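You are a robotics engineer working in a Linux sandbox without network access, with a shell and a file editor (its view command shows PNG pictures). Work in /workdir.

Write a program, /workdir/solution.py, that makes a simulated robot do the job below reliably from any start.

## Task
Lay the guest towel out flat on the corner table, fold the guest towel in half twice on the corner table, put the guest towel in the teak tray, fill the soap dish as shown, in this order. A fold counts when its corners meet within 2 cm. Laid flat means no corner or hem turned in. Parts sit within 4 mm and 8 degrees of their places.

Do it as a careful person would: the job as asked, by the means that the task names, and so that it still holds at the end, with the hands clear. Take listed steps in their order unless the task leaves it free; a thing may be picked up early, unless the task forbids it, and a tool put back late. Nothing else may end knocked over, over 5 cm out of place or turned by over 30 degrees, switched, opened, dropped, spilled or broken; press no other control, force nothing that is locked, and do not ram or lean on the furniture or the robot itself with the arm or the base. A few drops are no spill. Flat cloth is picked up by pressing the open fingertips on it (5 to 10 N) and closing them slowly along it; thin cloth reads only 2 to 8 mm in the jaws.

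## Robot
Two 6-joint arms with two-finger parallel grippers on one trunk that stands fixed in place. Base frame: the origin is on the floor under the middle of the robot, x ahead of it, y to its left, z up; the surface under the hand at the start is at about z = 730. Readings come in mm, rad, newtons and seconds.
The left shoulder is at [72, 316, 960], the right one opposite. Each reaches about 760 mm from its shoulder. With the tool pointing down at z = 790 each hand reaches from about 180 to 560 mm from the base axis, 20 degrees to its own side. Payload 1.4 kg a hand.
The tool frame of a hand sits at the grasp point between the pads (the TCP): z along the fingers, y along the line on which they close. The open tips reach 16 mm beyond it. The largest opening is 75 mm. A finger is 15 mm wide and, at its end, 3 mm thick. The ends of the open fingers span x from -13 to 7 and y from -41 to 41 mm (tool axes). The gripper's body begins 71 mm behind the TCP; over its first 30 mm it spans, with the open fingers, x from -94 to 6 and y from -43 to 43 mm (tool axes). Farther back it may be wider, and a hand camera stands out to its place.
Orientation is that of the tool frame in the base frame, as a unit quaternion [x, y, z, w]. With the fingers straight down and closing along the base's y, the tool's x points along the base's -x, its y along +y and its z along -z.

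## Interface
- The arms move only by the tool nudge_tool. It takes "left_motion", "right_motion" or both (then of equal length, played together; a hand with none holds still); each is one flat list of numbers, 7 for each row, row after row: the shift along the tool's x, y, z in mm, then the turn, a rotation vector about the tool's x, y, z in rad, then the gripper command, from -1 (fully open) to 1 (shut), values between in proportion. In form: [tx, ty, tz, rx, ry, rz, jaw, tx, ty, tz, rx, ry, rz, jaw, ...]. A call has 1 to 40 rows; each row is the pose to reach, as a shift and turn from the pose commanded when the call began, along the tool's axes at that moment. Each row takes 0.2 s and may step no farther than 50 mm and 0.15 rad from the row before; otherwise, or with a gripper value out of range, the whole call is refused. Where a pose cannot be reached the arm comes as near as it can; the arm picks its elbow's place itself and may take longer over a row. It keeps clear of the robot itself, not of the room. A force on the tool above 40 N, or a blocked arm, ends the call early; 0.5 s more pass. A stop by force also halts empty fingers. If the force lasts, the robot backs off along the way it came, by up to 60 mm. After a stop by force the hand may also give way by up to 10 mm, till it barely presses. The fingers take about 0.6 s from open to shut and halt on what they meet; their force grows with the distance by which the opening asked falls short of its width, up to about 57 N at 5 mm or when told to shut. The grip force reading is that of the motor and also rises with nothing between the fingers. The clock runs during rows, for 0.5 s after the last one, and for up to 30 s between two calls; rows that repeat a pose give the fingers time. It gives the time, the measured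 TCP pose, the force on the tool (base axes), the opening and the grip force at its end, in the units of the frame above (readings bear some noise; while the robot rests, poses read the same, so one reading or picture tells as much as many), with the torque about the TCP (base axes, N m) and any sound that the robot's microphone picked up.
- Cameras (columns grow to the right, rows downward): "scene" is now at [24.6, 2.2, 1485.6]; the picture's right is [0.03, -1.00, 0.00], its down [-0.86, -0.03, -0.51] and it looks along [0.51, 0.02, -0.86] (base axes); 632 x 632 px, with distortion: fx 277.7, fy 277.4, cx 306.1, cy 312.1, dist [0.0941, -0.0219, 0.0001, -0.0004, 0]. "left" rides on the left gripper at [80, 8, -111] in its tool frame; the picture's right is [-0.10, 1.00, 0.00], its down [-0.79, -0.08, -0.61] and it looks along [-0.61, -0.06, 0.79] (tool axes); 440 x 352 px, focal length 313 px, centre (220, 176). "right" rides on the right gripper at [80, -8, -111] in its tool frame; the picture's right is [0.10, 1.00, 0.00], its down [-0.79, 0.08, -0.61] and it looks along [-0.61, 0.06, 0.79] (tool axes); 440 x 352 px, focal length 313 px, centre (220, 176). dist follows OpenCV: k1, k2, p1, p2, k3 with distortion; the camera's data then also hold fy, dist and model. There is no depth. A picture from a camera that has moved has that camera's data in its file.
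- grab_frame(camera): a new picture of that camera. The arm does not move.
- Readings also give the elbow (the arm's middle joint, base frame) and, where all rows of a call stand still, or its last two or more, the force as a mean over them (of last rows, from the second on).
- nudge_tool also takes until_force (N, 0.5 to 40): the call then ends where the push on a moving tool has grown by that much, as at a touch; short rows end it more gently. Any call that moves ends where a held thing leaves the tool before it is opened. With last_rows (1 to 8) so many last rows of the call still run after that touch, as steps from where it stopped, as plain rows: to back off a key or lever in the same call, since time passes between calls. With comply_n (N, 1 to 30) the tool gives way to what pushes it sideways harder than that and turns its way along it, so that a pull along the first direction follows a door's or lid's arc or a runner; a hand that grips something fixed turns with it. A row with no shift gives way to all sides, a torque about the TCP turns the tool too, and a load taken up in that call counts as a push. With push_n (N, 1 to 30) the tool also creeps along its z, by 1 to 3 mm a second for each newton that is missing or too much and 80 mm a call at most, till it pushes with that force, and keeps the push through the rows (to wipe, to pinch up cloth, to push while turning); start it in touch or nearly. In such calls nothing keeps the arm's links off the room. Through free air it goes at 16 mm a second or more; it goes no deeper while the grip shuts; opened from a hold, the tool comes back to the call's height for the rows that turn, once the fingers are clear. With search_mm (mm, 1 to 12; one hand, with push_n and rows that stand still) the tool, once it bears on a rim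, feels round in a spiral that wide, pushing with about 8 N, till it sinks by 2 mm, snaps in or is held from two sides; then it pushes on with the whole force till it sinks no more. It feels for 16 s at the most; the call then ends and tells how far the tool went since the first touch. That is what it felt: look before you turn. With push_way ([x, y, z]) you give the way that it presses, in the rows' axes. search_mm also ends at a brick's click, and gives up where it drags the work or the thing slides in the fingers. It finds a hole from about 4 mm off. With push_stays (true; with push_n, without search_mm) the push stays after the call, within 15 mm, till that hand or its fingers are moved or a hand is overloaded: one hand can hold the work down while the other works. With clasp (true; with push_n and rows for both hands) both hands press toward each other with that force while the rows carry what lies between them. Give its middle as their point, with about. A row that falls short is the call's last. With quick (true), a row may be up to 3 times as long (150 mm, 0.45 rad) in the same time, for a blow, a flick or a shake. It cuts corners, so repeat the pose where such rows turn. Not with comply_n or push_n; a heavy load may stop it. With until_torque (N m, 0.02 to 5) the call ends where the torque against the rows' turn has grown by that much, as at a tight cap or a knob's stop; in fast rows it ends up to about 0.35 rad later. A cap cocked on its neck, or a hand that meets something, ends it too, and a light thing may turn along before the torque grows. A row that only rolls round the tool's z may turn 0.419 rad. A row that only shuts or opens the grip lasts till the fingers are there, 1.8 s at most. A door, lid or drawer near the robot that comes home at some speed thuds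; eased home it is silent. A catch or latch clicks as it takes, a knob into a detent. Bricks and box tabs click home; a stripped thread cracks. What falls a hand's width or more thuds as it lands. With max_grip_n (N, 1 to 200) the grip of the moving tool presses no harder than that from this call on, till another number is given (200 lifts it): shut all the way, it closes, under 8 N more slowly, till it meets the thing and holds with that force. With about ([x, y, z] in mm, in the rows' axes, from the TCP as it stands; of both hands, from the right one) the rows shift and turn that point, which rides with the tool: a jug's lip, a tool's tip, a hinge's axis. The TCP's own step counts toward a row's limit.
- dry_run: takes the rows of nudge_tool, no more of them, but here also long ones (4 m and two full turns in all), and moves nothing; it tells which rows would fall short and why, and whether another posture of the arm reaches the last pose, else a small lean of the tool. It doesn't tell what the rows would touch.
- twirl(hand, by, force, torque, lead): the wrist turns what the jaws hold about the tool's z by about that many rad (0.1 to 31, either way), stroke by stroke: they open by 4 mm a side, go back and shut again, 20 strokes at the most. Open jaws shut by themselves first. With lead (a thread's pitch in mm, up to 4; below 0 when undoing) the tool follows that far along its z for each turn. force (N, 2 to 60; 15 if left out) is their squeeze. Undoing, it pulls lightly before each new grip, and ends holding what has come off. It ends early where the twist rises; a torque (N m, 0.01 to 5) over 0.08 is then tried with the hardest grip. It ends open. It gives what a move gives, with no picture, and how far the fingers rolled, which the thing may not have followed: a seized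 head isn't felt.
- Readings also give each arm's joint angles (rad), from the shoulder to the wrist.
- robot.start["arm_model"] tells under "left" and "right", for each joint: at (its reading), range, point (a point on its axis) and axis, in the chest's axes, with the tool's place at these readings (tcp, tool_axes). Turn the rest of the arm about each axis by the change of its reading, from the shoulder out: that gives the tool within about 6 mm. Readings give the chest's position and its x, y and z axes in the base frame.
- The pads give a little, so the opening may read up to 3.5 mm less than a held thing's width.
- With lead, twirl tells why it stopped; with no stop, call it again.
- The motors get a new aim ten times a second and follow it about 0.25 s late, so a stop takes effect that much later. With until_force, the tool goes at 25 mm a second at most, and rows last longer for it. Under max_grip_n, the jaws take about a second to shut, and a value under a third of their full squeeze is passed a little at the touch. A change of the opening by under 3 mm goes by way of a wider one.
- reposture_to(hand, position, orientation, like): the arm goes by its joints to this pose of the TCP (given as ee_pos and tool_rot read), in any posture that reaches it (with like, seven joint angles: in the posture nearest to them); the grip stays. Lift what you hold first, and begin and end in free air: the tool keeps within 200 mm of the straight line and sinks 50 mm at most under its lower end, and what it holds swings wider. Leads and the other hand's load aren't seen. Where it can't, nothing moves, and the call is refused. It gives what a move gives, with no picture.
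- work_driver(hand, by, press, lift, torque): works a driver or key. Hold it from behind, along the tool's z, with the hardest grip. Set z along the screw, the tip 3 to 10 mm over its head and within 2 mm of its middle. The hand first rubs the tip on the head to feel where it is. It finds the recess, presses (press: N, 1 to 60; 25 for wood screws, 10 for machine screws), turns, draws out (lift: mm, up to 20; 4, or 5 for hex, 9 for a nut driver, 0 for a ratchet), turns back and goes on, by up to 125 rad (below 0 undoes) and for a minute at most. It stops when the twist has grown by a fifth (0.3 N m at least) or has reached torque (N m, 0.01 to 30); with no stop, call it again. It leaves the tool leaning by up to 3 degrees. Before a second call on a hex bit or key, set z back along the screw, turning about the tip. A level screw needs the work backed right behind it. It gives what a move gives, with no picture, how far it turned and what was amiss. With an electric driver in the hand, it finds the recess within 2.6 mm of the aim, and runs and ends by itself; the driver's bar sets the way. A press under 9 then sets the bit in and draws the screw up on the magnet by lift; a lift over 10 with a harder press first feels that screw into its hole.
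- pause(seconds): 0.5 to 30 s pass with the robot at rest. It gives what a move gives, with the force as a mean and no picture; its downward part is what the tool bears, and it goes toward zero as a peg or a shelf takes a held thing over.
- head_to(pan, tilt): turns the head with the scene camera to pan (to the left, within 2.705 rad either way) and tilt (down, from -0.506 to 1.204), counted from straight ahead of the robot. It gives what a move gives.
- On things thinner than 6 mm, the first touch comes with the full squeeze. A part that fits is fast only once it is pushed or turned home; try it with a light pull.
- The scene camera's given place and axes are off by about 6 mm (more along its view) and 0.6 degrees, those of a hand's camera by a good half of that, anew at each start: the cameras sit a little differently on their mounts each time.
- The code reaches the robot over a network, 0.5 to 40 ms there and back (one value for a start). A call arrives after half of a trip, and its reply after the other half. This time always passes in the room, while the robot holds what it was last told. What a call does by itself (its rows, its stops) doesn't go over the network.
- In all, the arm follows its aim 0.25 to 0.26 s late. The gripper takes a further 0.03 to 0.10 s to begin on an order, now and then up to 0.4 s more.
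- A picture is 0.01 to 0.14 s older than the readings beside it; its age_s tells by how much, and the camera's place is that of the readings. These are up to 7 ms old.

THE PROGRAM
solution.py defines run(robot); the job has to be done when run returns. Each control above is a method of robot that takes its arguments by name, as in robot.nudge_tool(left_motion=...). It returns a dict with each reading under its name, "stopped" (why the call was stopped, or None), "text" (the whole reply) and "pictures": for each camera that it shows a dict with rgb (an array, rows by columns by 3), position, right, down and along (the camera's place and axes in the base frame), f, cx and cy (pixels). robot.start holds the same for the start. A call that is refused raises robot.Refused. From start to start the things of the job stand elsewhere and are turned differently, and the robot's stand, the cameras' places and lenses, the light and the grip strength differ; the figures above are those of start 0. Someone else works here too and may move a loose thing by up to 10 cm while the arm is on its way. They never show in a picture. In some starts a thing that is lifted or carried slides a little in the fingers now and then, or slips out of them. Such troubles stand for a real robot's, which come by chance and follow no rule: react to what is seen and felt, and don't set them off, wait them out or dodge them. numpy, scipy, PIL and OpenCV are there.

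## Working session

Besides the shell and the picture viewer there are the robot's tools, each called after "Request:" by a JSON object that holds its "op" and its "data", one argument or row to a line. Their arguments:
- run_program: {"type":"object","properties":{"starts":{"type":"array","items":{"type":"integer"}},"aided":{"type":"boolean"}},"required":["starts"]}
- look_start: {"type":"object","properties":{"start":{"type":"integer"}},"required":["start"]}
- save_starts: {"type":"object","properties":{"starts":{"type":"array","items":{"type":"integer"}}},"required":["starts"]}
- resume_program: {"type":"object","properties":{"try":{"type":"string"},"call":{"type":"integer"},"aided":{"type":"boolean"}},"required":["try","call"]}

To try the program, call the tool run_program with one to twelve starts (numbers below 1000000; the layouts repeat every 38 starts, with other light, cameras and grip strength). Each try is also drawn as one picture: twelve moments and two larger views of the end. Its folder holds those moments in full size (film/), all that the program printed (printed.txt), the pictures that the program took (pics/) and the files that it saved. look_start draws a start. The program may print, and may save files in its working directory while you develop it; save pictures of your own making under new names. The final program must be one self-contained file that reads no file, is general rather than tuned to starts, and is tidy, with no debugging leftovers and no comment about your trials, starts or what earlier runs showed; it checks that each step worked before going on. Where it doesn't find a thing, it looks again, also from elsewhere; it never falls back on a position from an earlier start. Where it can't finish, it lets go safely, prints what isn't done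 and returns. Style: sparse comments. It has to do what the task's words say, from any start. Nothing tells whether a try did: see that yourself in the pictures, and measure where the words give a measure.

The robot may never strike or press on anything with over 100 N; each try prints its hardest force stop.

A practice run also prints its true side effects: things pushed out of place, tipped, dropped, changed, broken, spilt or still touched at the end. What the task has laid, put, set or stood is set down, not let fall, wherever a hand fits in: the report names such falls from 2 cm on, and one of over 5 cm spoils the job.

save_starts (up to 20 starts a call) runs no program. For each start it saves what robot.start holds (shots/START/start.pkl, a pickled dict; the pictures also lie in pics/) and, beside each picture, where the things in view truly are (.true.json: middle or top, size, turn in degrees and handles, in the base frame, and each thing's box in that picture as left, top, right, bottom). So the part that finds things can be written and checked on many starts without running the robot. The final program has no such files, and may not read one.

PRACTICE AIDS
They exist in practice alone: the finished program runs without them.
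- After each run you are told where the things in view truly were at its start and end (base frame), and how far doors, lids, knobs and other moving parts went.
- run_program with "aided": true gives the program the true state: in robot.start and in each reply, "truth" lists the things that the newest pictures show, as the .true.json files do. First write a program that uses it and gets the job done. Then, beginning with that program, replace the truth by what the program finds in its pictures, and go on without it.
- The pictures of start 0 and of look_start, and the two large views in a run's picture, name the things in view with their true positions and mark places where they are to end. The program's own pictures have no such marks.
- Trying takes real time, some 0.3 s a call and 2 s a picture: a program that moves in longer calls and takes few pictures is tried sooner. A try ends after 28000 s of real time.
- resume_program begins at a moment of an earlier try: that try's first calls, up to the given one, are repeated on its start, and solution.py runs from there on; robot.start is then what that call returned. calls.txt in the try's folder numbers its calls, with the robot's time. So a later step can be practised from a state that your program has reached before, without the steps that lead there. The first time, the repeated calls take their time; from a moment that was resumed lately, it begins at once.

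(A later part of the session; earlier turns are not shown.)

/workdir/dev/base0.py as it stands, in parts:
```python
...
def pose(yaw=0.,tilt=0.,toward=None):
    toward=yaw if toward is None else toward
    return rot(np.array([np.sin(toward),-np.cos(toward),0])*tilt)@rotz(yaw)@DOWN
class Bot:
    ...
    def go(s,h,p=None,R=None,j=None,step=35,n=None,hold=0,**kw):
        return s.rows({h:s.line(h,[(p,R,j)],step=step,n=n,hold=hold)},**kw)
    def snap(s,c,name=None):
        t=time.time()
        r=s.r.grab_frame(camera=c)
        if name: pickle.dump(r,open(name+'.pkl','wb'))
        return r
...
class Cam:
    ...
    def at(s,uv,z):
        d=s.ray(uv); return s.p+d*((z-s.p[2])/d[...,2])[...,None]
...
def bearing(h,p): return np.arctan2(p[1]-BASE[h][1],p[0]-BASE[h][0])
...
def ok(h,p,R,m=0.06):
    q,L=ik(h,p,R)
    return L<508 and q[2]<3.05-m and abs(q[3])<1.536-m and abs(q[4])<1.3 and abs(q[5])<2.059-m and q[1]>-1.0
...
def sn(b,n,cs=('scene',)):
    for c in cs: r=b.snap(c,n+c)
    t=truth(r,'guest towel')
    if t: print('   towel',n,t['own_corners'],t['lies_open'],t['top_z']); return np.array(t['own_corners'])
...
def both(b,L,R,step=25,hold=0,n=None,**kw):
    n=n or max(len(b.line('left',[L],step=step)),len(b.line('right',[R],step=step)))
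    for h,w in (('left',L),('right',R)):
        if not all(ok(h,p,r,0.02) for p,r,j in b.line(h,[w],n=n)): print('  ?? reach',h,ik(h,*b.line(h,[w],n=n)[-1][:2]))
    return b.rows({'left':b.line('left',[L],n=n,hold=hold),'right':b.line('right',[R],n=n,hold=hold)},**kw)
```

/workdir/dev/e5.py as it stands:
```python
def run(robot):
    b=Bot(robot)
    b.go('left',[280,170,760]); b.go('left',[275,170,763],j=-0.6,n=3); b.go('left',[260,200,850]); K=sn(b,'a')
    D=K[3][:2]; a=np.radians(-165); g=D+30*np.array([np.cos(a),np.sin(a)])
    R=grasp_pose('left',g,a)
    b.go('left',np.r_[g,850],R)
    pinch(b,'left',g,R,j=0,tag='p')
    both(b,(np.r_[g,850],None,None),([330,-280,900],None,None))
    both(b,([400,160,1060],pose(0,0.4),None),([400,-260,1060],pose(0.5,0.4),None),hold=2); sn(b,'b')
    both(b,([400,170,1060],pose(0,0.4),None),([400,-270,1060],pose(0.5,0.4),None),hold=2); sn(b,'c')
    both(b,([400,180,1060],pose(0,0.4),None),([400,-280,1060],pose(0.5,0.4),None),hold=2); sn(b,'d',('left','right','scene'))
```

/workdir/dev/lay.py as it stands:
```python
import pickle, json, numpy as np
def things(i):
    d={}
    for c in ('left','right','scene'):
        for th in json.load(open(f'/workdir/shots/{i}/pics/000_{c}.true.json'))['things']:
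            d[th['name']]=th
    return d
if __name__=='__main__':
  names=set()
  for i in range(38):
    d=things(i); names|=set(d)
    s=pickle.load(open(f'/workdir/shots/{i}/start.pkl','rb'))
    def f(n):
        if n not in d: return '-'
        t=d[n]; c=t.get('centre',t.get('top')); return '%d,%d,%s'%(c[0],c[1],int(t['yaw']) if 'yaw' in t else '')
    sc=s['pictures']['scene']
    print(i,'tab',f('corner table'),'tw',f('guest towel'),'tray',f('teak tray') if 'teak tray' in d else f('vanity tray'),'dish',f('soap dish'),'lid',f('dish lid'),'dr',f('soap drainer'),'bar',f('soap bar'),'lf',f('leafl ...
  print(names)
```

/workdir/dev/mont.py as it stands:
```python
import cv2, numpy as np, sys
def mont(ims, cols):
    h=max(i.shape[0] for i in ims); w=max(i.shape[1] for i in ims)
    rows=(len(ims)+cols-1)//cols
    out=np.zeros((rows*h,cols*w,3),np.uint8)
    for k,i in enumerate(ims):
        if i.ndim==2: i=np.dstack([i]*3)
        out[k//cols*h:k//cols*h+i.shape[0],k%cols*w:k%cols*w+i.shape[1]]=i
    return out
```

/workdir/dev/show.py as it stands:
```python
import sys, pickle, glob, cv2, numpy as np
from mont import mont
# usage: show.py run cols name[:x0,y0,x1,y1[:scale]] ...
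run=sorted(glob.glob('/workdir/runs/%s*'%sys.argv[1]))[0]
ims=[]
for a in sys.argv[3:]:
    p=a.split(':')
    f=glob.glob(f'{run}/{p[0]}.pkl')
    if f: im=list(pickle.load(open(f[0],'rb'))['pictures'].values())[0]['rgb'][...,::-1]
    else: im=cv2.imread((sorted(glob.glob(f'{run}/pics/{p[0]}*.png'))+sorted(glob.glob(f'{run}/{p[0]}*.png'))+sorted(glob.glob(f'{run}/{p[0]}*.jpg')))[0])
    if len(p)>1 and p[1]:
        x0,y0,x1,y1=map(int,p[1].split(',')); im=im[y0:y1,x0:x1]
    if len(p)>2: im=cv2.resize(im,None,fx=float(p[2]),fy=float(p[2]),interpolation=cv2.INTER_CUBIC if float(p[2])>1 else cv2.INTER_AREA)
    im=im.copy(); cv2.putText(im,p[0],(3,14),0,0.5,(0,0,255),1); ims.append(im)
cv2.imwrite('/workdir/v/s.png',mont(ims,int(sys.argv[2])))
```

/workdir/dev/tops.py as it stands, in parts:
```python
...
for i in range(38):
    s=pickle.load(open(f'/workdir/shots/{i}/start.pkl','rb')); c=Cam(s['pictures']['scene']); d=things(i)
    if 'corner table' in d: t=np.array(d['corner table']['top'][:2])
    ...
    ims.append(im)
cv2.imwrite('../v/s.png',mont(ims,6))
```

Request:
{"op": "resume_program", "data": {
  "try": "007_start34",
  "call": 53,
  "aided": true
}}

```text
start 34: the program ran to its end; ended at 84 s after 19 calls; force stops 0; side effects: guest towel is still touched; picture: runs/008_start34/film.png
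truly, at the start (base frame, mm): guest towel middle [436.0, -17.0, 753.0], its own corners [[451.0, 87.0, 733.0], [400.0, -69.0, 733.0], [441.0, -190.0, 733.0], [502.0, 99.0, 733.0]], 24% lying open; corner table top [495.0, -70.0, 730.0], turned -90.0 degrees; vanity tray top [392.0, -337.0, 736.0], turned -100.0 degrees; soap drainer middle [304.0, 397.0, 741.0], turned -28.0 degrees; soap bar middle [379.0, 198.0, 740.0], turned -130.0 degrees; dish lid middle [531.0, 355.0, 756.0], turned -98.0 degrees; teak tray middle [392.0, -337.0, 744.0], turned -100.0 degrees; soap dish middle [432.0, 320.0, 738.0], turned -90.0 degrees
truly, at the end (base frame, mm): guest towel middle [406.0, -180.0, 831.0], its own corners [[274.0, 3.0, 733.0], [380.0, -302.0, 823.0], [382.0, -285.0, 1029.0], [530.0, -80.0, 738.0]], 28% lying open; corner table top [495.0, -70.0, 730.0], turned -90.0 degrees; vanity tray top [392.0, -337.0, 736.0], turned -100.0 degrees; soap drainer middle [304.0, 397.0, 741.0], turned -28.0 degrees; soap bar middle [379.0, 198.0, 740.0], turned -130.0 degrees; dish lid middle [531.0, 355.0, 756.0], turned -98.0 degrees; teak tray middle [392.0, -337.0, 744.0], turned -100.0 degrees; soap dish middle [432.0, 320.0, 738.0], turned -90.0 degrees; leaflet middle [691.0, 225.0, 863.0], turned -92.0 degrees
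t66.6 (3.8s) l n2 cmd [280. 170. 760.] err [-1.7  0.3  1. ] [0.2 0.3 0.3] F [0.0, 0.9, 2.2] gap 5.6 8.8 
t67.7 (3.7s) l n3 cmd [275. 170. 763.] err [-2.   1.1 -2.6] [0.3 0.3 0.3] F [1.3, 0.1, -1.3] gap 60.2 0.1 
t68.8 (3.9s) l n3 cmd [260. 200. 850.] err [-4.7 -1.4 -3.6] [ 0.3  0.3 -0. ] F [2.7, -1.0, -1.5] gap 60.2 0.0 
   towel a [[257.0, 196.0, 733.0], [420.0, -204.0, 733.0], [284.0, -335.0, 783.0], [481.0, 72.0, 737.0]] 0.44 801.0
grasp pose left [452.   64.2] [15. -0.]
t71.6 (11.9s) l n11 cmd [452.   64.2 850. ] err [-1.8  1.7 -3.1] [ 0.4  0.2 -0.2] F [-8.4, 4.8, -0.6] gap 60.2 0.1 
t72.5 (3.8s) l n2 cmd [452.   64.2 790. ] err [ 0.5 -0.7 -0.9] [ 0.4 -0.1  0.2] F [7.9, -4.3, -1.1] gap 37.8 0.1 
t74.1 (6.5s) l n5 cmd [452.   64.2 735. ] err [-0.1 -0.5 14.8] [-0.2 -0.1  0.2] F [-1.5, 1.0, 6.2] gap 37.8 0.0 
   towel p0 [[257.0, 196.0, 733.0], [420.0, -204.0, 733.0], [284.0, -335.0, 783.0], [481.0, 72.0, 739.0]] 0.44 801.0
t77.4 (10.4s) l n7 cmd [452.   64.2 738. ] err [ 1.7 -2.3 12.6] [-0.8 -0.2  0.1] F [1.4, -0.2, 5.7] gap 0.0 42.8 
   towel p1 [[256.0, 194.0, 733.0], [420.0, -204.0, 733.0], [284.0, -335.0, 783.0], [485.0, 70.0, 739.0]] 0.44 800.0
t78.9 (6.5s) l n5 cmd [452.   64.2 850. ] err [-3.1  1.  -5.2] [0.1 0.8 0.1] F [1.3, -0.5, -2.4] gap 0.0 43.2 
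t78.9 (6.5s) r n5 cmd [ 330. -280.  900.] err [-2.   1.4 -4.5] [0.1 0.5 0.1] F [-4.0, -0.7, -1.5] gap 4.2 55.7 
t81.8 (10.4s) l n12 cmd [ 400.  160. 1060.] err [ 1.9 -0.4 -1.3] [0.3 0.3 0.2] F [1.2, -0.5, 1.1] gap 0.0 42.9 
t81.8 (10.4s) r n12 cmd [ 400. -260. 1060.] err [-3.5  1.3 -5. ] [-0.4  0.6  2.2] F [-1.5, 0.0, -1.8] gap 4.2 56.3 
   towel b [[267.0, 16.0, 733.0], [372.0, -288.0, 826.0], [380.0, -265.0, 1029.0], [526.0, -62.0, 738.0]] 0.28 1060.0
t83.0 (3.4s) l n3 cmd [ 400.  170. 1060.] err [ 0.3 -0.8 -0.7] [0.4 0.3 0.1] F [0.5, -0.7, 1.1] gap 0.0 43.0 
t83.0 (3.4s) r n3 cmd [ 400. -270. 1060.] err [-2.3  1.  -4.9] [-0.6  0.5  2. ] F [-0.4, -0.1, -0.9] gap 4.2 56.0 
   towel c [[268.0, 15.0, 733.0], [385.0, -291.0, 822.0], [381.0, -275.0, 1029.0], [527.0, -64.0, 738.0]] 0.28 1060.0
t84.1 (3.6s) l n3 cmd [ 400.  180. 1060.] err [ 0.1 -1.  -0.6] [0.4 0.3 0.2] F [1.1, -0.7, 0.8] gap 0.0 43.1 
t84.1 (3.6s) r n3 cmd [ 400. -280. 1060.] err [-2.3  0.6 -4.9] [-0.6  0.5  2. ] F [-0.5, -0.1, -0.7] gap 4.2 55.8 
   towel d [[274.0, 3.0, 733.0], [380.0, -302.0, 823.0], [382.0, -285.0, 1029.0], [530.0, -80.0, 738.0]] 0.28 1060.0
```

```bash
cd /workdir; python3 dev/show.py 008 3 p0left p1left bscene:120,60,560,412 dscene:120,60,560,412 dleft dright
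```

```text
(no output)
```

View /workdir/v/s.png

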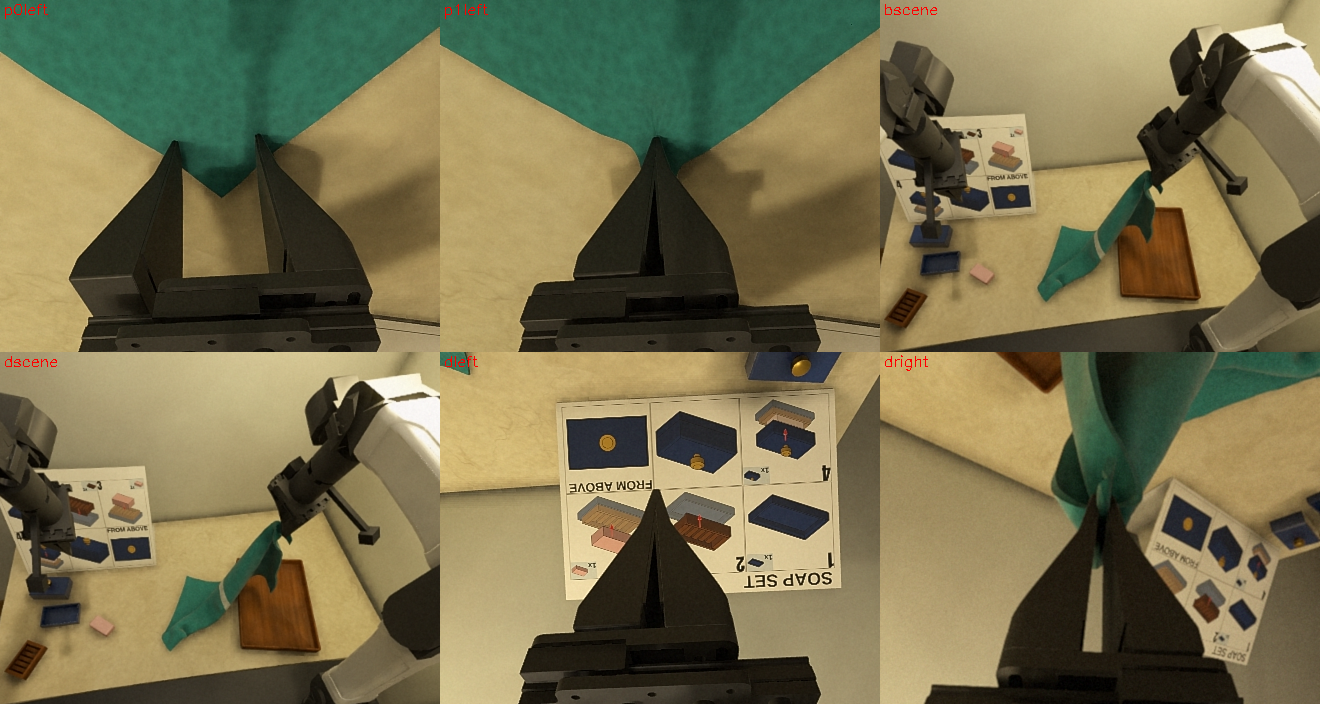

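```bash
cd /workdir && sed -i 's/g=D+30\*/g=D+42*/; s/pinch(b,.left.,g,R,j=0,/pinch(b,"left",g,R,j=-0.4,depth=731,/' dev/e5.py && cat dev/base0.py dev/e5.py > solution.py
```

```text
(no output)
```

Request:
{"op": "resume_program", "data": {
  "try": "007_start34",
  "call": 53,
  "aided": true
}}

```text
start 34: the program ran to its end; ended at 84 s after 19 calls; force stops 0; side effects: guest towel is still touched; picture: runs/009_start34/film.png
truly, at the start (base frame, mm): guest towel middle [436.0, -17.0, 753.0], its own corners [[451.0, 87.0, 733.0], [400.0, -69.0, 733.0], [441.0, -190.0, 733.0], [502.0, 99.0, 733.0]], 24% lying open; corner table top [495.0, -70.0, 730.0], turned -90.0 degrees; vanity tray top [392.0, -337.0, 736.0], turned -100.0 degrees; soap drainer middle [304.0, 397.0, 741.0], turned -28.0 degrees; soap bar middle [379.0, 198.0, 740.0], turned -130.0 degrees; dish lid middle [531.0, 355.0, 756.0], turned -98.0 degrees; teak tray middle [392.0, -337.0, 744.0], turned -100.0 degrees; soap dish middle [432.0, 320.0, 738.0], turned -90.0 degrees
truly, at the end (base frame, mm): guest towel middle [409.0, -50.0, 939.0], its own corners [[491.0, 169.0, 806.0], [358.0, -266.0, 835.0], [382.0, -269.0, 1031.0], [445.0, 149.0, 1065.0]], 15% lying open; vanity tray top [392.0, -337.0, 736.0], turned -100.0 degrees; soap drainer middle [304.0, 397.0, 741.0], turned -28.0 degrees; soap bar middle [379.0, 198.0, 740.0], turned -130.0 degrees; dish lid middle [531.0, 355.0, 756.0], turned -98.0 degrees; teak tray middle [392.0, -337.0, 744.0], turned -100.0 degrees; soap dish middle [432.0, 320.0, 738.0], turned -90.0 degrees; leaflet middle [691.0, 225.0, 863.0], turned -92.0 degrees
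t66.6 (4.8s) l n2 cmd [280. 170. 760.] err [-1.6  0.8  0.9] [0.2 0.3 0.3] F [-1.2, 1.5, 2.4] gap 5.6 8.8 
t67.7 (7.6s) l n3 cmd [275. 170. 763.] err [-2.3  1.7 -1.8] [0.4 0.3 0.3] F [2.6, -0.8, -2.6] gap 60.2 0.1 
t68.8 (6.8s) l n3 cmd [260. 200. 850.] err [-4.6 -1.5 -3.6] [0.4 0.3 0.2] F [0.7, -0.6, -1.8] gap 60.2 0.0 
   towel a [[258.0, 199.0, 733.0], [420.0, -204.0, 733.0], [284.0, -335.0, 783.0], [481.0, 72.0, 737.0]] 0.44 801.0
grasp pose left [440.4  61.1] [15. -0.]
t71.7 (12.8s) l n11 cmd [440.4  61.1 850. ] err [-2.1  1.2 -3.6] [ 0.1 -0.2 -0.2] F [5.3, -2.1, 0.1] gap 60.2 0.1 
t72.6 (3.0s) l n2 cmd [440.4  61.1 790. ] err [ 0.5 -0.2  0.1] [ 0.  -0.3  0.1] F [0.4, -0.6, 1.3] gap 52.1 0.1 
t74.2 (6.1s) l n5 cmd [440.4  61.1 731. ] err [-0.4 -0.5 18.9] [ 0.  -0.  -0.1] F [-1.5, 2.4, 7.5] gap 52.1 0.0 
   towel p0 [[258.0, 199.0, 733.0], [420.0, -204.0, 733.0], [284.0, -335.0, 783.0], [481.0, 72.0, 739.0]] 0.44 801.0
t77.4 (16.0s) l n7 cmd [440.4  61.1 734. ] err [ 2.2 -2.7 16. ] [-1.1 -0.4  0.2] F [0.6, -0.1, 5.6] gap 3.9 39.7 
   towel p1 [[262.0, 199.0, 733.0], [420.0, -204.0, 733.0], [284.0, -335.0, 783.0], [484.0, 70.0, 745.0]] 0.43 800.0
t79.1 (8.2s) l n5 cmd [440.4  61.1 850. ] err [-3.9  0.7 -5.7] [-0.3  0.9  0.2] F [-3.9, 1.5, -0.8] gap 3.9 38.9 
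t79.1 (8.2s) r n5 cmd [ 330. -280.  900.] err [-1.5  1.1 -4.3] [0.1 0.5 0.1] F [-3.8, -0.5, -1.7] gap 4.2 56.5 
t82.0 (13.7s) l n12 cmd [ 400.  160. 1060.] err [ 3.  -4.7 -1.9] [-0.9  0.2  0.5] F [0.9, -3.1, 0.4] gap 3.9 39.1 
t82.0 (13.7s) r n12 cmd [ 400. -260. 1060.] err [-3.2  5.1 -5.5] [0.2 0.3 2.7] F [-1.4, 0.6, -2.1] gap 4.2 56.2 
   towel b [[490.0, 177.0, 804.0], [400.0, -288.0, 826.0], [380.0, -260.0, 1028.0], [445.0, 141.0, 1064.0]] 0.15 1065.0
t83.1 (5.3s) l n3 cmd [ 400.  170. 1060.] err [ 1.6 -8.5 -0.9] [-1.5  0.1  0.4] F [0.9, -3.0, 0.2] gap 3.9 38.8 
t83.1 (5.3s) r n3 cmd [ 400. -270. 1060.] err [-2.3  7.7 -3.4] [0.8 0.3 2.7] F [-0.5, 2.4, -1.7] gap 4.2 56.2 
   towel c [[489.0, 171.0, 805.0], [372.0, -257.0, 830.0], [381.0, -267.0, 1030.0], [444.0, 147.0, 1064.0]] 0.15 1066.0
t84.2 (4.7s) l n3 cmd [ 400.  180. 1060.] err [  2.7 -15.7  -0.3] [-2.8 -0.3 -0.2] F [1.5, -3.9, 0.5] gap 3.9 39.2 
t84.2 (4.7s) r n3 cmd [ 400. -280. 1060.] err [-1.9 14.2 -3. ] [2.1 0.2 3.4] F [-1.3, 4.6, -0.6] gap 4.2 56.1 
   towel d [[491.0, 169.0, 806.0], [358.0, -266.0, 835.0], [382.0, -269.0, 1031.0], [445.0, 149.0, 1065.0]] 0.15 1067.0
```

```bash
cd /workdir; python3 dev/show.py 009 3 p0left p1left bscene:120,60,560,412 dscene:120,60,560,412 dleft dright
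```

```text
(no output)
```

View /workdir/v/s.png

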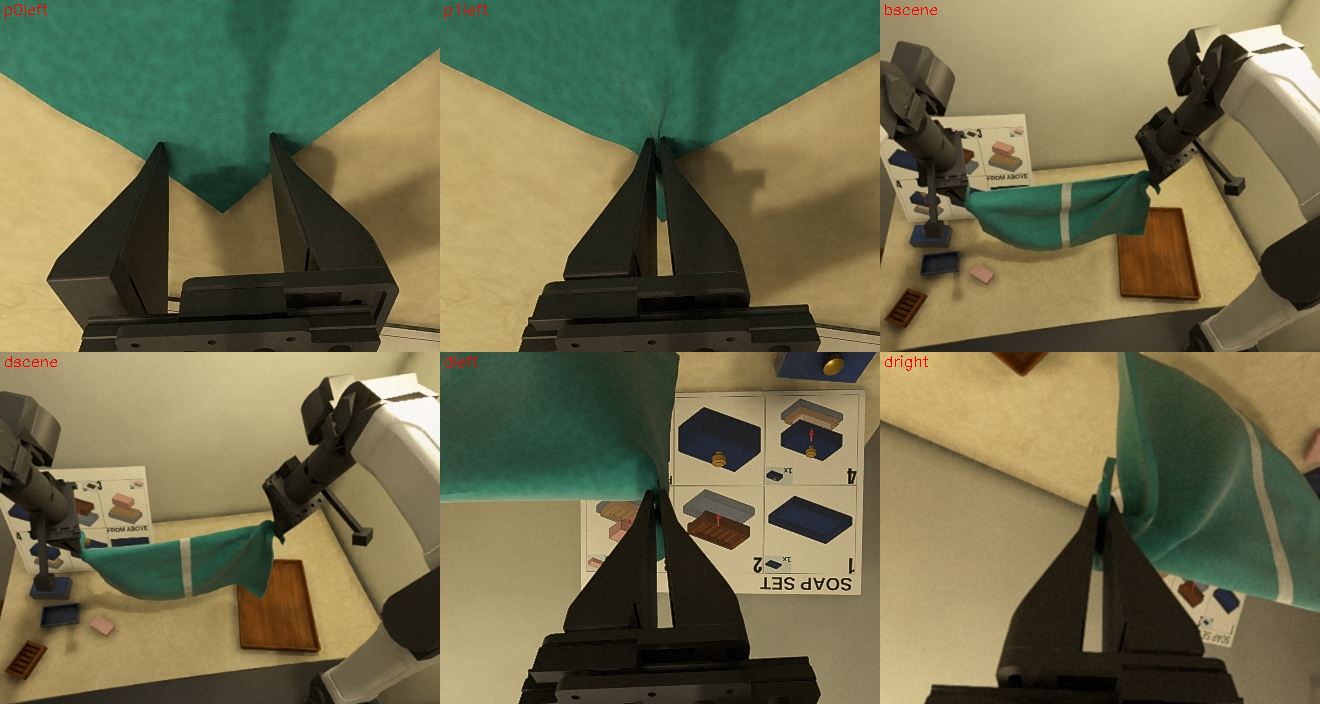

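```bash
cd /workdir && cat > dev/e6.py <<'E'
def run(robot):
    b=Bot(robot)
    yl,yr=210,-190
    both(b,([440,yl,1040],pose(0,0.35),None),([440,yr,1040],pose(0.5,0.35),None))
    both(b,([470,yl,990],pose(0,0.3),None),([490,yr,990],pose(0.6,0.3),None)); sn(b,'a')
    both(b,([420,yl,910],pose(0.3,0.),None),([420,yr,910],pose(0.7,0.),None)); sn(b,'b')
    both(b,([260,yl,765],pose(0.78,0.),None),([260,yr,765],pose(0.78,0.),None)); sn(b,'c',('left','right','scene'))
    both(b,([258,yl,762],None,-0.5),([258,yr,762],None,-0.5),n=4)
    both(b,([240,yl+30,850],None,None),([240,yr-30,850],None,None))
    both(b,([200,450,1000],pose(0.7),None),([240,-300,1000],pose(0),None),step=45); sn(b,'d')
E
cat dev/base0.py dev/e6.py > solution.py; tail -1 runs/009_start34/calls.txt
```

```text
72 84.3 s grab_frame
```

Request:
{"op": "resume_program", "data": {
  "try": "009_start34",
  "call": 72,
  "aided": true
}}

```text
start 34: the program ran to its end; ended at 96 s after 13 calls; force stops 0; side effects: none; picture: runs/010_start34/film.png
truly, at the start (base frame, mm): guest towel middle [436.0, -17.0, 753.0], its own corners [[451.0, 87.0, 733.0], [400.0, -69.0, 733.0], [441.0, -190.0, 733.0], [502.0, 99.0, 733.0]], 24% lying open; corner table top [495.0, -70.0, 730.0], turned -90.0 degrees; vanity tray top [392.0, -337.0, 736.0], turned -100.0 degrees; soap drainer middle [304.0, 397.0, 741.0], turned -28.0 degrees; soap bar middle [379.0, 198.0, 740.0], turned -130.0 degrees; dish lid middle [531.0, 355.0, 756.0], turned -98.0 degrees; teak tray middle [392.0, -337.0, 744.0], turned -100.0 degrees; soap dish middle [432.0, 320.0, 738.0], turned -90.0 degrees
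truly, at the end (base frame, mm): guest towel middle [348.0, 16.0, 735.0], its own corners [[500.0, 257.0, 733.0], [468.0, -240.0, 733.0], [287.0, -183.0, 738.0], [216.0, 266.0, 733.0]], 93% lying open; corner table top [495.0, -70.0, 730.0], turned -90.0 degrees; vanity tray top [400.0, -362.0, 736.0], turned -96.0 degrees; soap drainer middle [304.0, 397.0, 741.0], turned -28.0 degrees; dish lid middle [531.0, 355.0, 756.0], turned -98.0 degrees; teak tray middle [400.0, -362.0, 744.0], turned -96.0 degrees; soap dish middle [432.0, 320.0, 738.0], turned -90.0 degrees
t85.6 (5.3s) l n4 cmd [ 440.  210. 1040.] err [-2.8  8.8  0.2] [ 1.1 -0.1  0.3] F [-2.4, -1.0, -2.2] gap 3.9 39.4 
t85.6 (5.3s) r n4 cmd [ 440. -190. 1040.] err [ 4.6 -8.1 -2. ] [-0.9  0.1 -0.8] F [-5.9, -1.2, -5.4] gap 4.2 56.5 
t86.7 (5.3s) l n3 cmd [470. 210. 990.] err [-3.8 10.6  1.2] [ 1.1 -0.5  0.4] F [-4.0, -1.3, -1.9] gap 3.9 38.8 
t86.7 (5.3s) r n3 cmd [ 490. -190.  990.] err [ 3.1 -7.5 -1.8] [-0.8 -0.1 -1.3] F [-7.4, 0.5, -3.8] gap 4.2 56.4 
   towel a [[528.0, 243.0, 733.0], [476.0, -222.0, 759.0], [475.0, -205.0, 964.0], [509.0, 206.0, 992.0]] 0.15 995.0
t88.3 (7.9s) l n5 cmd [420. 210. 910.] err [-2.7 12.1  3.2] [ 1.  -0.7 -0.4] F [0.7, -3.1, 1.2] gap 3.9 38.8 
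t88.3 (7.9s) r n5 cmd [ 420. -190.  910.] err [ 5.6 -9.8  0.3] [ 0.3 -0.2 -2.7] F [0.5, 2.7, 1.1] gap 4.2 55.9 
   towel b [[517.0, 246.0, 733.0], [462.0, -217.0, 733.0], [406.0, -212.0, 893.0], [461.0, 219.0, 904.0]] 0.34 911.0
t90.6 (12.2s) l n9 cmd [260. 210. 765.] err [-1.4 20.9  6.2] [-0.2 -0.8 -0.1] F [4.4, -4.2, -1.9] gap 3.6 38.0 
t90.6 (12.2s) r n9 cmd [ 260. -190.  765.] err [15.9 -0.6  0.6] [ 2.4 -1.7 -3.3] F [1.2, 2.8, 1.1] gap 4.2 56.5 
   towel c [[500.0, 257.0, 733.0], [467.0, -237.0, 737.0], [257.0, -203.0, 754.0], [297.0, 251.0, 765.0]] 0.75 766.0
t93.1 (10.3s) l n4 cmd [258. 210. 762.] err [-6.  31.3  3.4] [2.8 0.  0.4] F [1.4, -0.4, -0.1] gap 56.6 0.1 
t93.1 (10.3s) r n4 cmd [ 258. -190.  762.] err [  7.  -14.6  -0.2] [-1.4 -0.3 -2.7] F [1.0, 1.9, 1.4] gap 56.0 0.0 
t94.5 (5.0s) l n4 cmd [240. 240. 850.] err [-6.8 25.9  5.2] [2.9 0.5 0.4] F [-0.9, 0.1, -2.9] gap 56.6 0.0 
t94.5 (5.0s) r n4 cmd [ 240. -220.  850.] err [  1.4 -14.2  -1.2] [-2.2  0.3 -2.6] F [-0.3, 1.9, -1.5] gap 56.0 0.1 
t96.4 (4.8s) l n7 cmd [ 200.  450. 1000.] err [-6.  19.5 16.2] [3.1 0.4 0.7] F [-0.8, -3.5, -2.6] gap 56.6 0.0 
t96.4 (4.8s) r n7 cmd [ 240. -300. 1000.] err [-1.9 -8.   0.9] [-2.5  0.2 -2.1] F [-1.5, -0.1, -3.8] gap 56.0 0.0 
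   towel d [[500.0, 257.0, 733.0], [468.0, -240.0, 733.0], [287.0, -183.0, 738.0], [216.0, 266.0, 733.0]] 0.93 762.0
```

```bash
cd /workdir; python3 dev/show.py 010 3 ascene:120,60,560,412 bscene:120,60,560,412 cscene:120,60,560,412 cleft cright dscene:180,220,400,396:2
```

```text
(no output)
```

View /workdir/v/s.png

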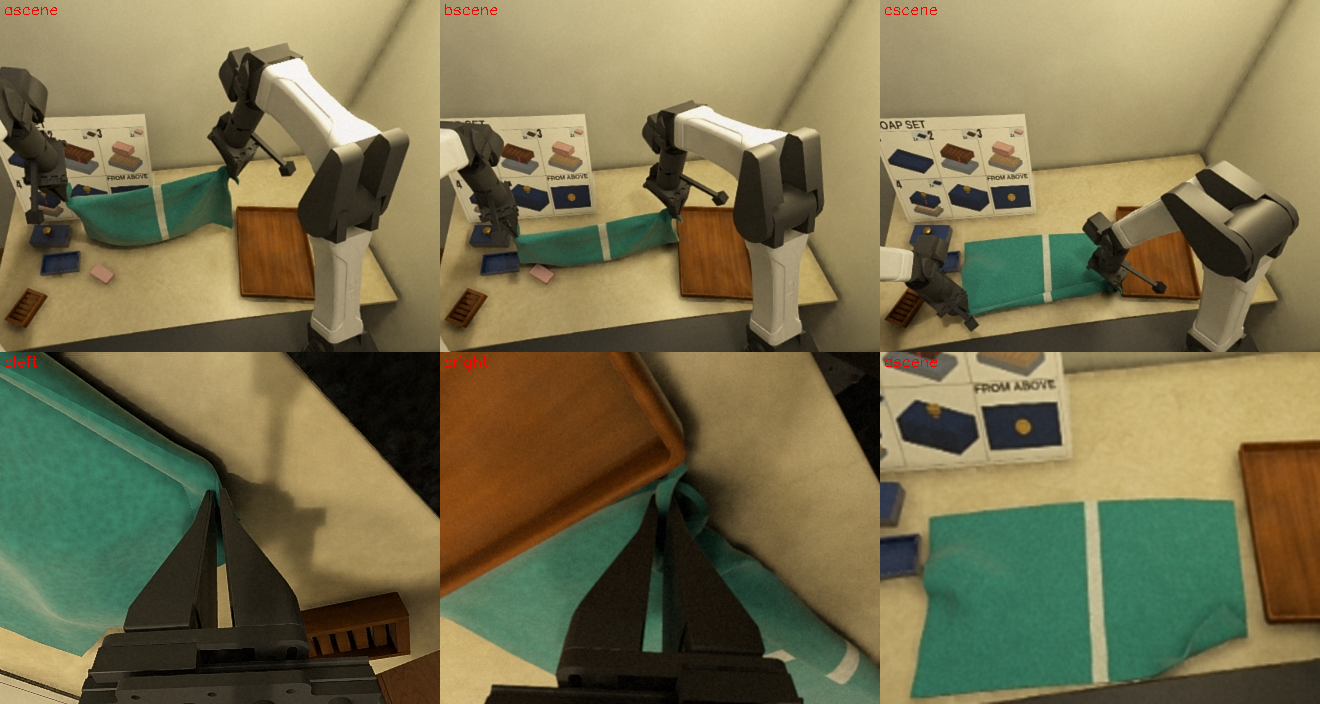

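```bash
cd /workdir/dev && cat > feas.py <<'E'
import numpy as np, cv2
from lay import things
from scipy import ndimage as ndi
def rect(c,s,a):
    u=np.array([np.cos(a),np.sin(a)]);v=np.array([-u[1],u[0]])
    return np.array([c+u*s[0]/2*i+v*s[1]/2*j for i,j in((1,1),(1,-1),(-1,-1),(-1,1))])
for i in range(38):
    d=things(i)
    if i==14: continue
    if 'corner table' in d: t=np.array(d['corner table']['top'][:2])
    elif 'soap dish' in d: t=np.array(d['soap dish']['centre'][:2])+[63,-390]
    else: t=np.array([595,80.])
    tr=d.get('teak tray') or d.get('vanity tray')
    if not tr: continue
    ob={'tray':rect(np.array(tr.get('centre',tr.get('top'))[:2]),(220,320),np.radians(tr['yaw'])),'dish':rect(t+[-63,390],(67,107),0),'lf':rect(t+[197,300],(193,420),0)}
    for n in('dish lid','soap bar','soap drainer'): ob[n]=rect(np.array(d[n]['centre'][:2]),d[n]['size'],np.radians(d[n]['yaw']))
    out=[]
    for skip in ((),('soap bar','soap drainer'),('soap bar','soap drainer','dish lid')):
        m=np.zeros((250,500),np.uint8); g=lambda P:((P+[0,1000])/4)[...,::-1]
        cv2.fillPoly(m,[np.round(g(rect(t,(590,1130),0))).astype(np.int32)],1)
        for n,P in ob.items():
            if n not in skip: cv2.fillPoly(m,[np.round(g(P)).astype(np.int32)],0)
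        sd=((ndi.distance_transform_edt(m)-ndi.distance_transform_edt(1-m))*4).astype(np.float32)
        res=[]
        for a in range(-90,90,5):
            k=np.zeros((151,151),np.uint8); cv2.fillPoly(k,[np.round(rect(np.zeros(2),(500,300),np.radians(a))[:,::-1]/4+75).astype(np.int32)],1)
            e=cv2.erode(sd,k); j=np.unravel_index(e.argmax(),e.shape)
            res.append((e.max(),a,j[0]*4,j[1]*4-1000))
        f=lambda r:'%3d@%3d(%d,%d)'%r
        out.append(f(max(r for r in res if abs(r[1])>=65))+' '+f(max(r for r in res if abs(r[1])<65)))
    print(i,t,' | '.join(out))
E
timeout 550 python3 feas.py
```

```text
0 [545.  80.] -24@ 85(396,68)  20@  0(516,-4) |  24@ 85(440,116)  20@  0(516,-4) |  40@-90(436,120)  20@  0(516,-4)
1 [545. -20.] -21@ 85(400,40) -20@  0(480,-60) |  -4@-90(396,52) -20@  0(480,-60) |   5@-80(448,44) -20@  0(480,-60)
2 [ 495. -170.] -28@-90(324,-60) -36@-55(432,-28) | -28@-90(324,-60) -36@-55(432,-28) | -28@-90(324,-60) -36@-55(432,-28)
4 [ 545. -220.] -32@ 85(388,-104) -36@-55(480,-76) | -28@-90(372,-112) -36@-55(480,-80) | -28@-90(372,-112) -36@-55(480,-80)
5 [ 545. -120.] -16@-90(384,-112)   8@  0(504,-192) |  -8@-90(392,-104)   8@  0(504,-192) |  28@-90(424,-68)   8@  0(504,-192)
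6 [595.  30.] -20@-80(552,32)   4@  0(552,-32) |  24@-90(476,84)   4@  0(552,-32) |  28@-80(520,76)   4@  0(552,-32)
7 [545. -70.]  -8@-65(504,-40)  21@ -5(532,-144) |  40@-90(436,-28)  21@ -5(532,-144) |  40@-90(436,-28)  21@ -5(532,-144)
8 [ 545. -120.] -25@-80(444,-32) -16@-15(512,-136) | -16@ 85(404,-24) -16@-15(512,-136) | -16@ 85(404,-24) -16@-15(512,-136)
9 [545. -20.]  -8@-90(500,36) -12@  0(488,-72) |   4@ 85(420,56) -12@  0(488,-72) |  12@-90(408,52) -12@  0(488,-72)
10 [495. -70.] -28@ 85(344,-20)   4@-10(472,-116) | -11@-90(344,0)   4@-10(472,-116) |   8@ 85(384,8)   4@-10(472,-116)
11 [495. -70.] -31@ 85(344,8) -24@ -5(460,-96) |  -8@ 85(364,24) -24@ -5(460,-96) |  -8@ 85(364,24) -24@ -5(460,-96)
12 [ 495. -170.] -12@-90(456,-92)  -8@-10(468,-204) |   4@ 85(372,-84)  -8@-10(468,-204) |   4@ 85(372,-84)  -8@-10(468,-204)
13 [495. -20.] -23@ 85(352,88) -32@ -5(432,-32) | -20@ 85(352,88) -32@ -5(432,-32) | -20@ 85(352,88) -32@ -5(432,-32)
15 [545. -70.] -25@-80(432,20) -36@-55(480,56) | -24@ 85(396,44) -36@-55(480,56) | -24@ 85(396,44) -36@-55(480,56)
16 [595.  80.] -24@ 85(448,124)   4@-10(588,32) |  12@ 85(488,152)   4@-10(588,32) |  12@ 85(488,152)   4@-10(588,32)
17 [495.  80.]   8@-75(412,124) -12@-15(468,60) |  12@-80(420,140) -12@-15(468,60) |  12@-80(420,140) -12@-15(468,60)
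18 [ 445. -320.] -12@-80(332,-248)  -4@ -5(412,-372) |  -5@-90(300,-256)  -4@ -5(412,-372) |  12@ 85(332,-252)  -4@ -5(412,-372)
19 [ 595. -120.] -16@ 80(512,-40) -11@-15(580,-148) | -16@ 80(476,-32) -11@-15(580,-148) |  -8@ 80(484,-28) -11@-15(580,-148)
20 [495. -70.] -23@ 75(388,-24)  12@-15(488,-120) |  -8@-90(344,8)  12@-15(488,-120) |   8@ 80(396,8)  12@-15(488,-120)
21 [ 445. -120.] -24@ 85(376,-44) -24@  0(380,-160) |   4@-85(356,-44) -24@  0(380,-160) |   4@-85(356,-44) -24@  0(380,-160)
22 [595.  30.] -28@-75(480,96) -36@-50(540,144) | -16@-90(436,128) -36@-50(540,144) | -16@-90(436,128) -36@-50(540,144)
23 [545.  80.] -29@-65(504,100)  24@-10(540,8) | -11@-90(392,96)  24@-10(540,8) |  28@ 85(444,132)  24@-10(540,8)
24 [595. -20.] -21@-90(432,76) -20@-10(552,-36) | -20@-90(432,76) -20@-10(552,-36) | -12@ 85(484,76) -20@-10(552,-36)
27 [495. -70.] -32@ 85(340,-56)  16@-10(500,-132) |   8@ 85(376,-24)  16@-10(500,-132) |  24@ 85(392,-8)  16@-10(500,-132)
28 [ 545. -120.] -30@ 85(392,-44) -16@-10(504,-144) | -12@-90(388,-28) -16@-10(504,-144) | -12@ 85(408,-24) -16@-10(504,-144)
29 [ 545. -120.] -32@ 85(388,0) -36@-60(468,24) | -32@ 85(388,0) -36@-60(468,24) | -32@ 85(388,0) -36@-60(468,24)
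30 [545. -70.] -24@ 85(396,-32) -16@  0(484,-116) |  -4@-75(452,-28) -16@  0(484,-116) |  16@-80(456,-12) -16@  0(484,-116)
31 [ 495. -370.] -21@-85(352,-276) -16@-20(472,-376) | -20@-90(332,-268) -16@-20(472,-376) | -17@ 85(392,-268) -16@-20(472,-376)
32 [ 495. -170.] -30@ 85(344,-92) -24@-10(448,-180) |  -8@-90(344,-80) -24@-10(448,-180) |  -8@-90(344,-80) -24@-10(448,-180)
33 [ 545. -120.] -12@-90(496,-28) -28@-10(500,-128) | -12@-90(388,-28) -28@-10(500,-128) | -12@-90(388,-28) -28@-10(500,-128)
34 [495. -70.] -22@ 85(352,24) -16@-10(456,-92) | -12@ 80(380,24) -16@-10(456,-92) | -12@ 80(380,24) -16@-10(456,-92)
35 [ 545. -220.]   8@ 85(464,-172)   8@ -5(516,-280) |  20@ 85(436,-160)   8@ -5(516,-280) |  20@ 85(436,-160)   8@ -5(516,-280)
36 [495. -70.] -24@ 85(348,-40) -14@-15(468,-88) |  16@-90(364,0) -12@-60(444,-16) |  16@-90(364,0) -12@-60(444,-16)
```

```bash
cd /workdir/dev && cat > lamp.py <<'E'
exec(open('base0.py').read())
from mont import mont
ims=[]
for i in (0,17,25,2,31,18):
    s=pickle.load(open(f'/workdir/shots/{i}/start.pkl','rb')); c=Cam(s['pictures']['scene'])
    im=c.rgb[:300,332:,::-1].copy(); cv2.putText(im,str(i),(5,20),0,0.6,(0,0,255),2); ims.append(im)
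    if i==0:
        for z in (860,880,893,910): print(z,c.at([[141,445],[473,468],[108,400],[531,413],[47,549],[570,568],[307,520]],z)[:,:2].ravel())
cv2.imwrite('../v/s.png',mont(ims,3))
E
python3 lamp.py
```

```text
860 [  83.2  329.7   64.2 -313.1  168.1  427.6  170.6 -457.6  -67.8  424.7  -64.9 -422.8  -27.8   -1.1]
880 [  81.3  319.2   63.  -303.   163.5  414.   165.9 -442.9  -64.9  411.2  -62.1 -409.2  -26.2   -1. ]
893 [  80.1  312.4   62.1 -296.5  160.5  405.1  162.9 -433.3  -63.   402.4  -60.2 -400.4  -25.1   -0.9]
910 [  78.5  303.5   61.1 -287.9  156.6  393.6  158.9 -420.8  -60.4  390.9  -57.8 -388.9  -23.6   -0.9]
```

View /workdir/v/s.png

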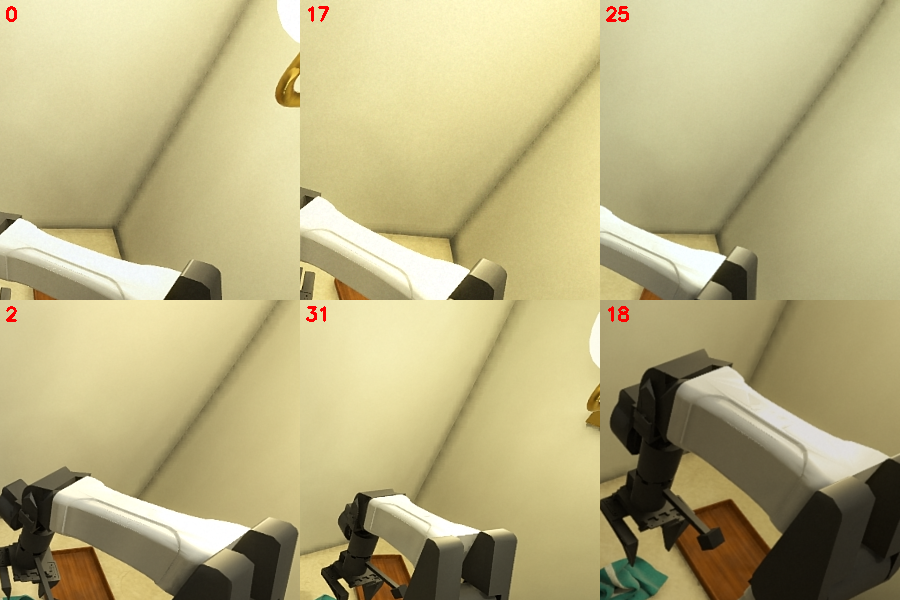

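```bash
cd /workdir && cat > dev/e7.py <<'E'
import io, contextlib
def lean(h,p,head):
    for t in np.arange(0,1.0,0.04):
        R=pose(head,t,bearing(h,p))
        if ok(h,p,R): return R
def run(robot):
  f=io.StringIO()
  with contextlib.redirect_stdout(f):
    b=Bot(robot); out=[]
    both(b,([330,480,1200],pose(0.6,1.5),None),([390,-300,1220],pose(0,1.5),None),step=45)
    r=b.snap('scene'); out.append(('scene',r,b.last))
    T={t['name']:t for t in robot.start['truth']+r['truth']}
    def view(n,c,head,z,off=40,side=0):
        p=np.r_[c[0]-off*np.cos(head)-side*np.sin(head),c[1]-off*np.sin(head)+side*np.cos(head),z]; R=lean('left',p,head)
        if R is None: return
        b.go('left',p,R,step=45,hold=1); r=b.snap('left'); out.append((n,r,b.last))
        T.update({t['name']:t for t in r['truth']})
    b.go('left',[330,330,950],pose(0,0.2),step=45)
    for n in ('soap drainer','soap bar','dish lid'):
        c=T[n]['centre']; view(n,c,bearing('left',c),860 if n=='dish lid' else 840)
    if 'soap dish' in T:
      c=T['soap dish']['centre']
      for a in ((0,840),(0,840,40,40),(0,840),(0,840,40,-40),(0,840),(0,900,60),(-0.8,840),(-1.57,840),(-1.57,810,20),(-1.57,840,70)):
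        view('soap dish',c,*a)
    pickle.dump((out,T),open('data.pkl','wb'))
  open('log.txt','w').write(f.getvalue())
E
cat dev/base0.py dev/e7.py > solution.py
```

```text
(no output)
```

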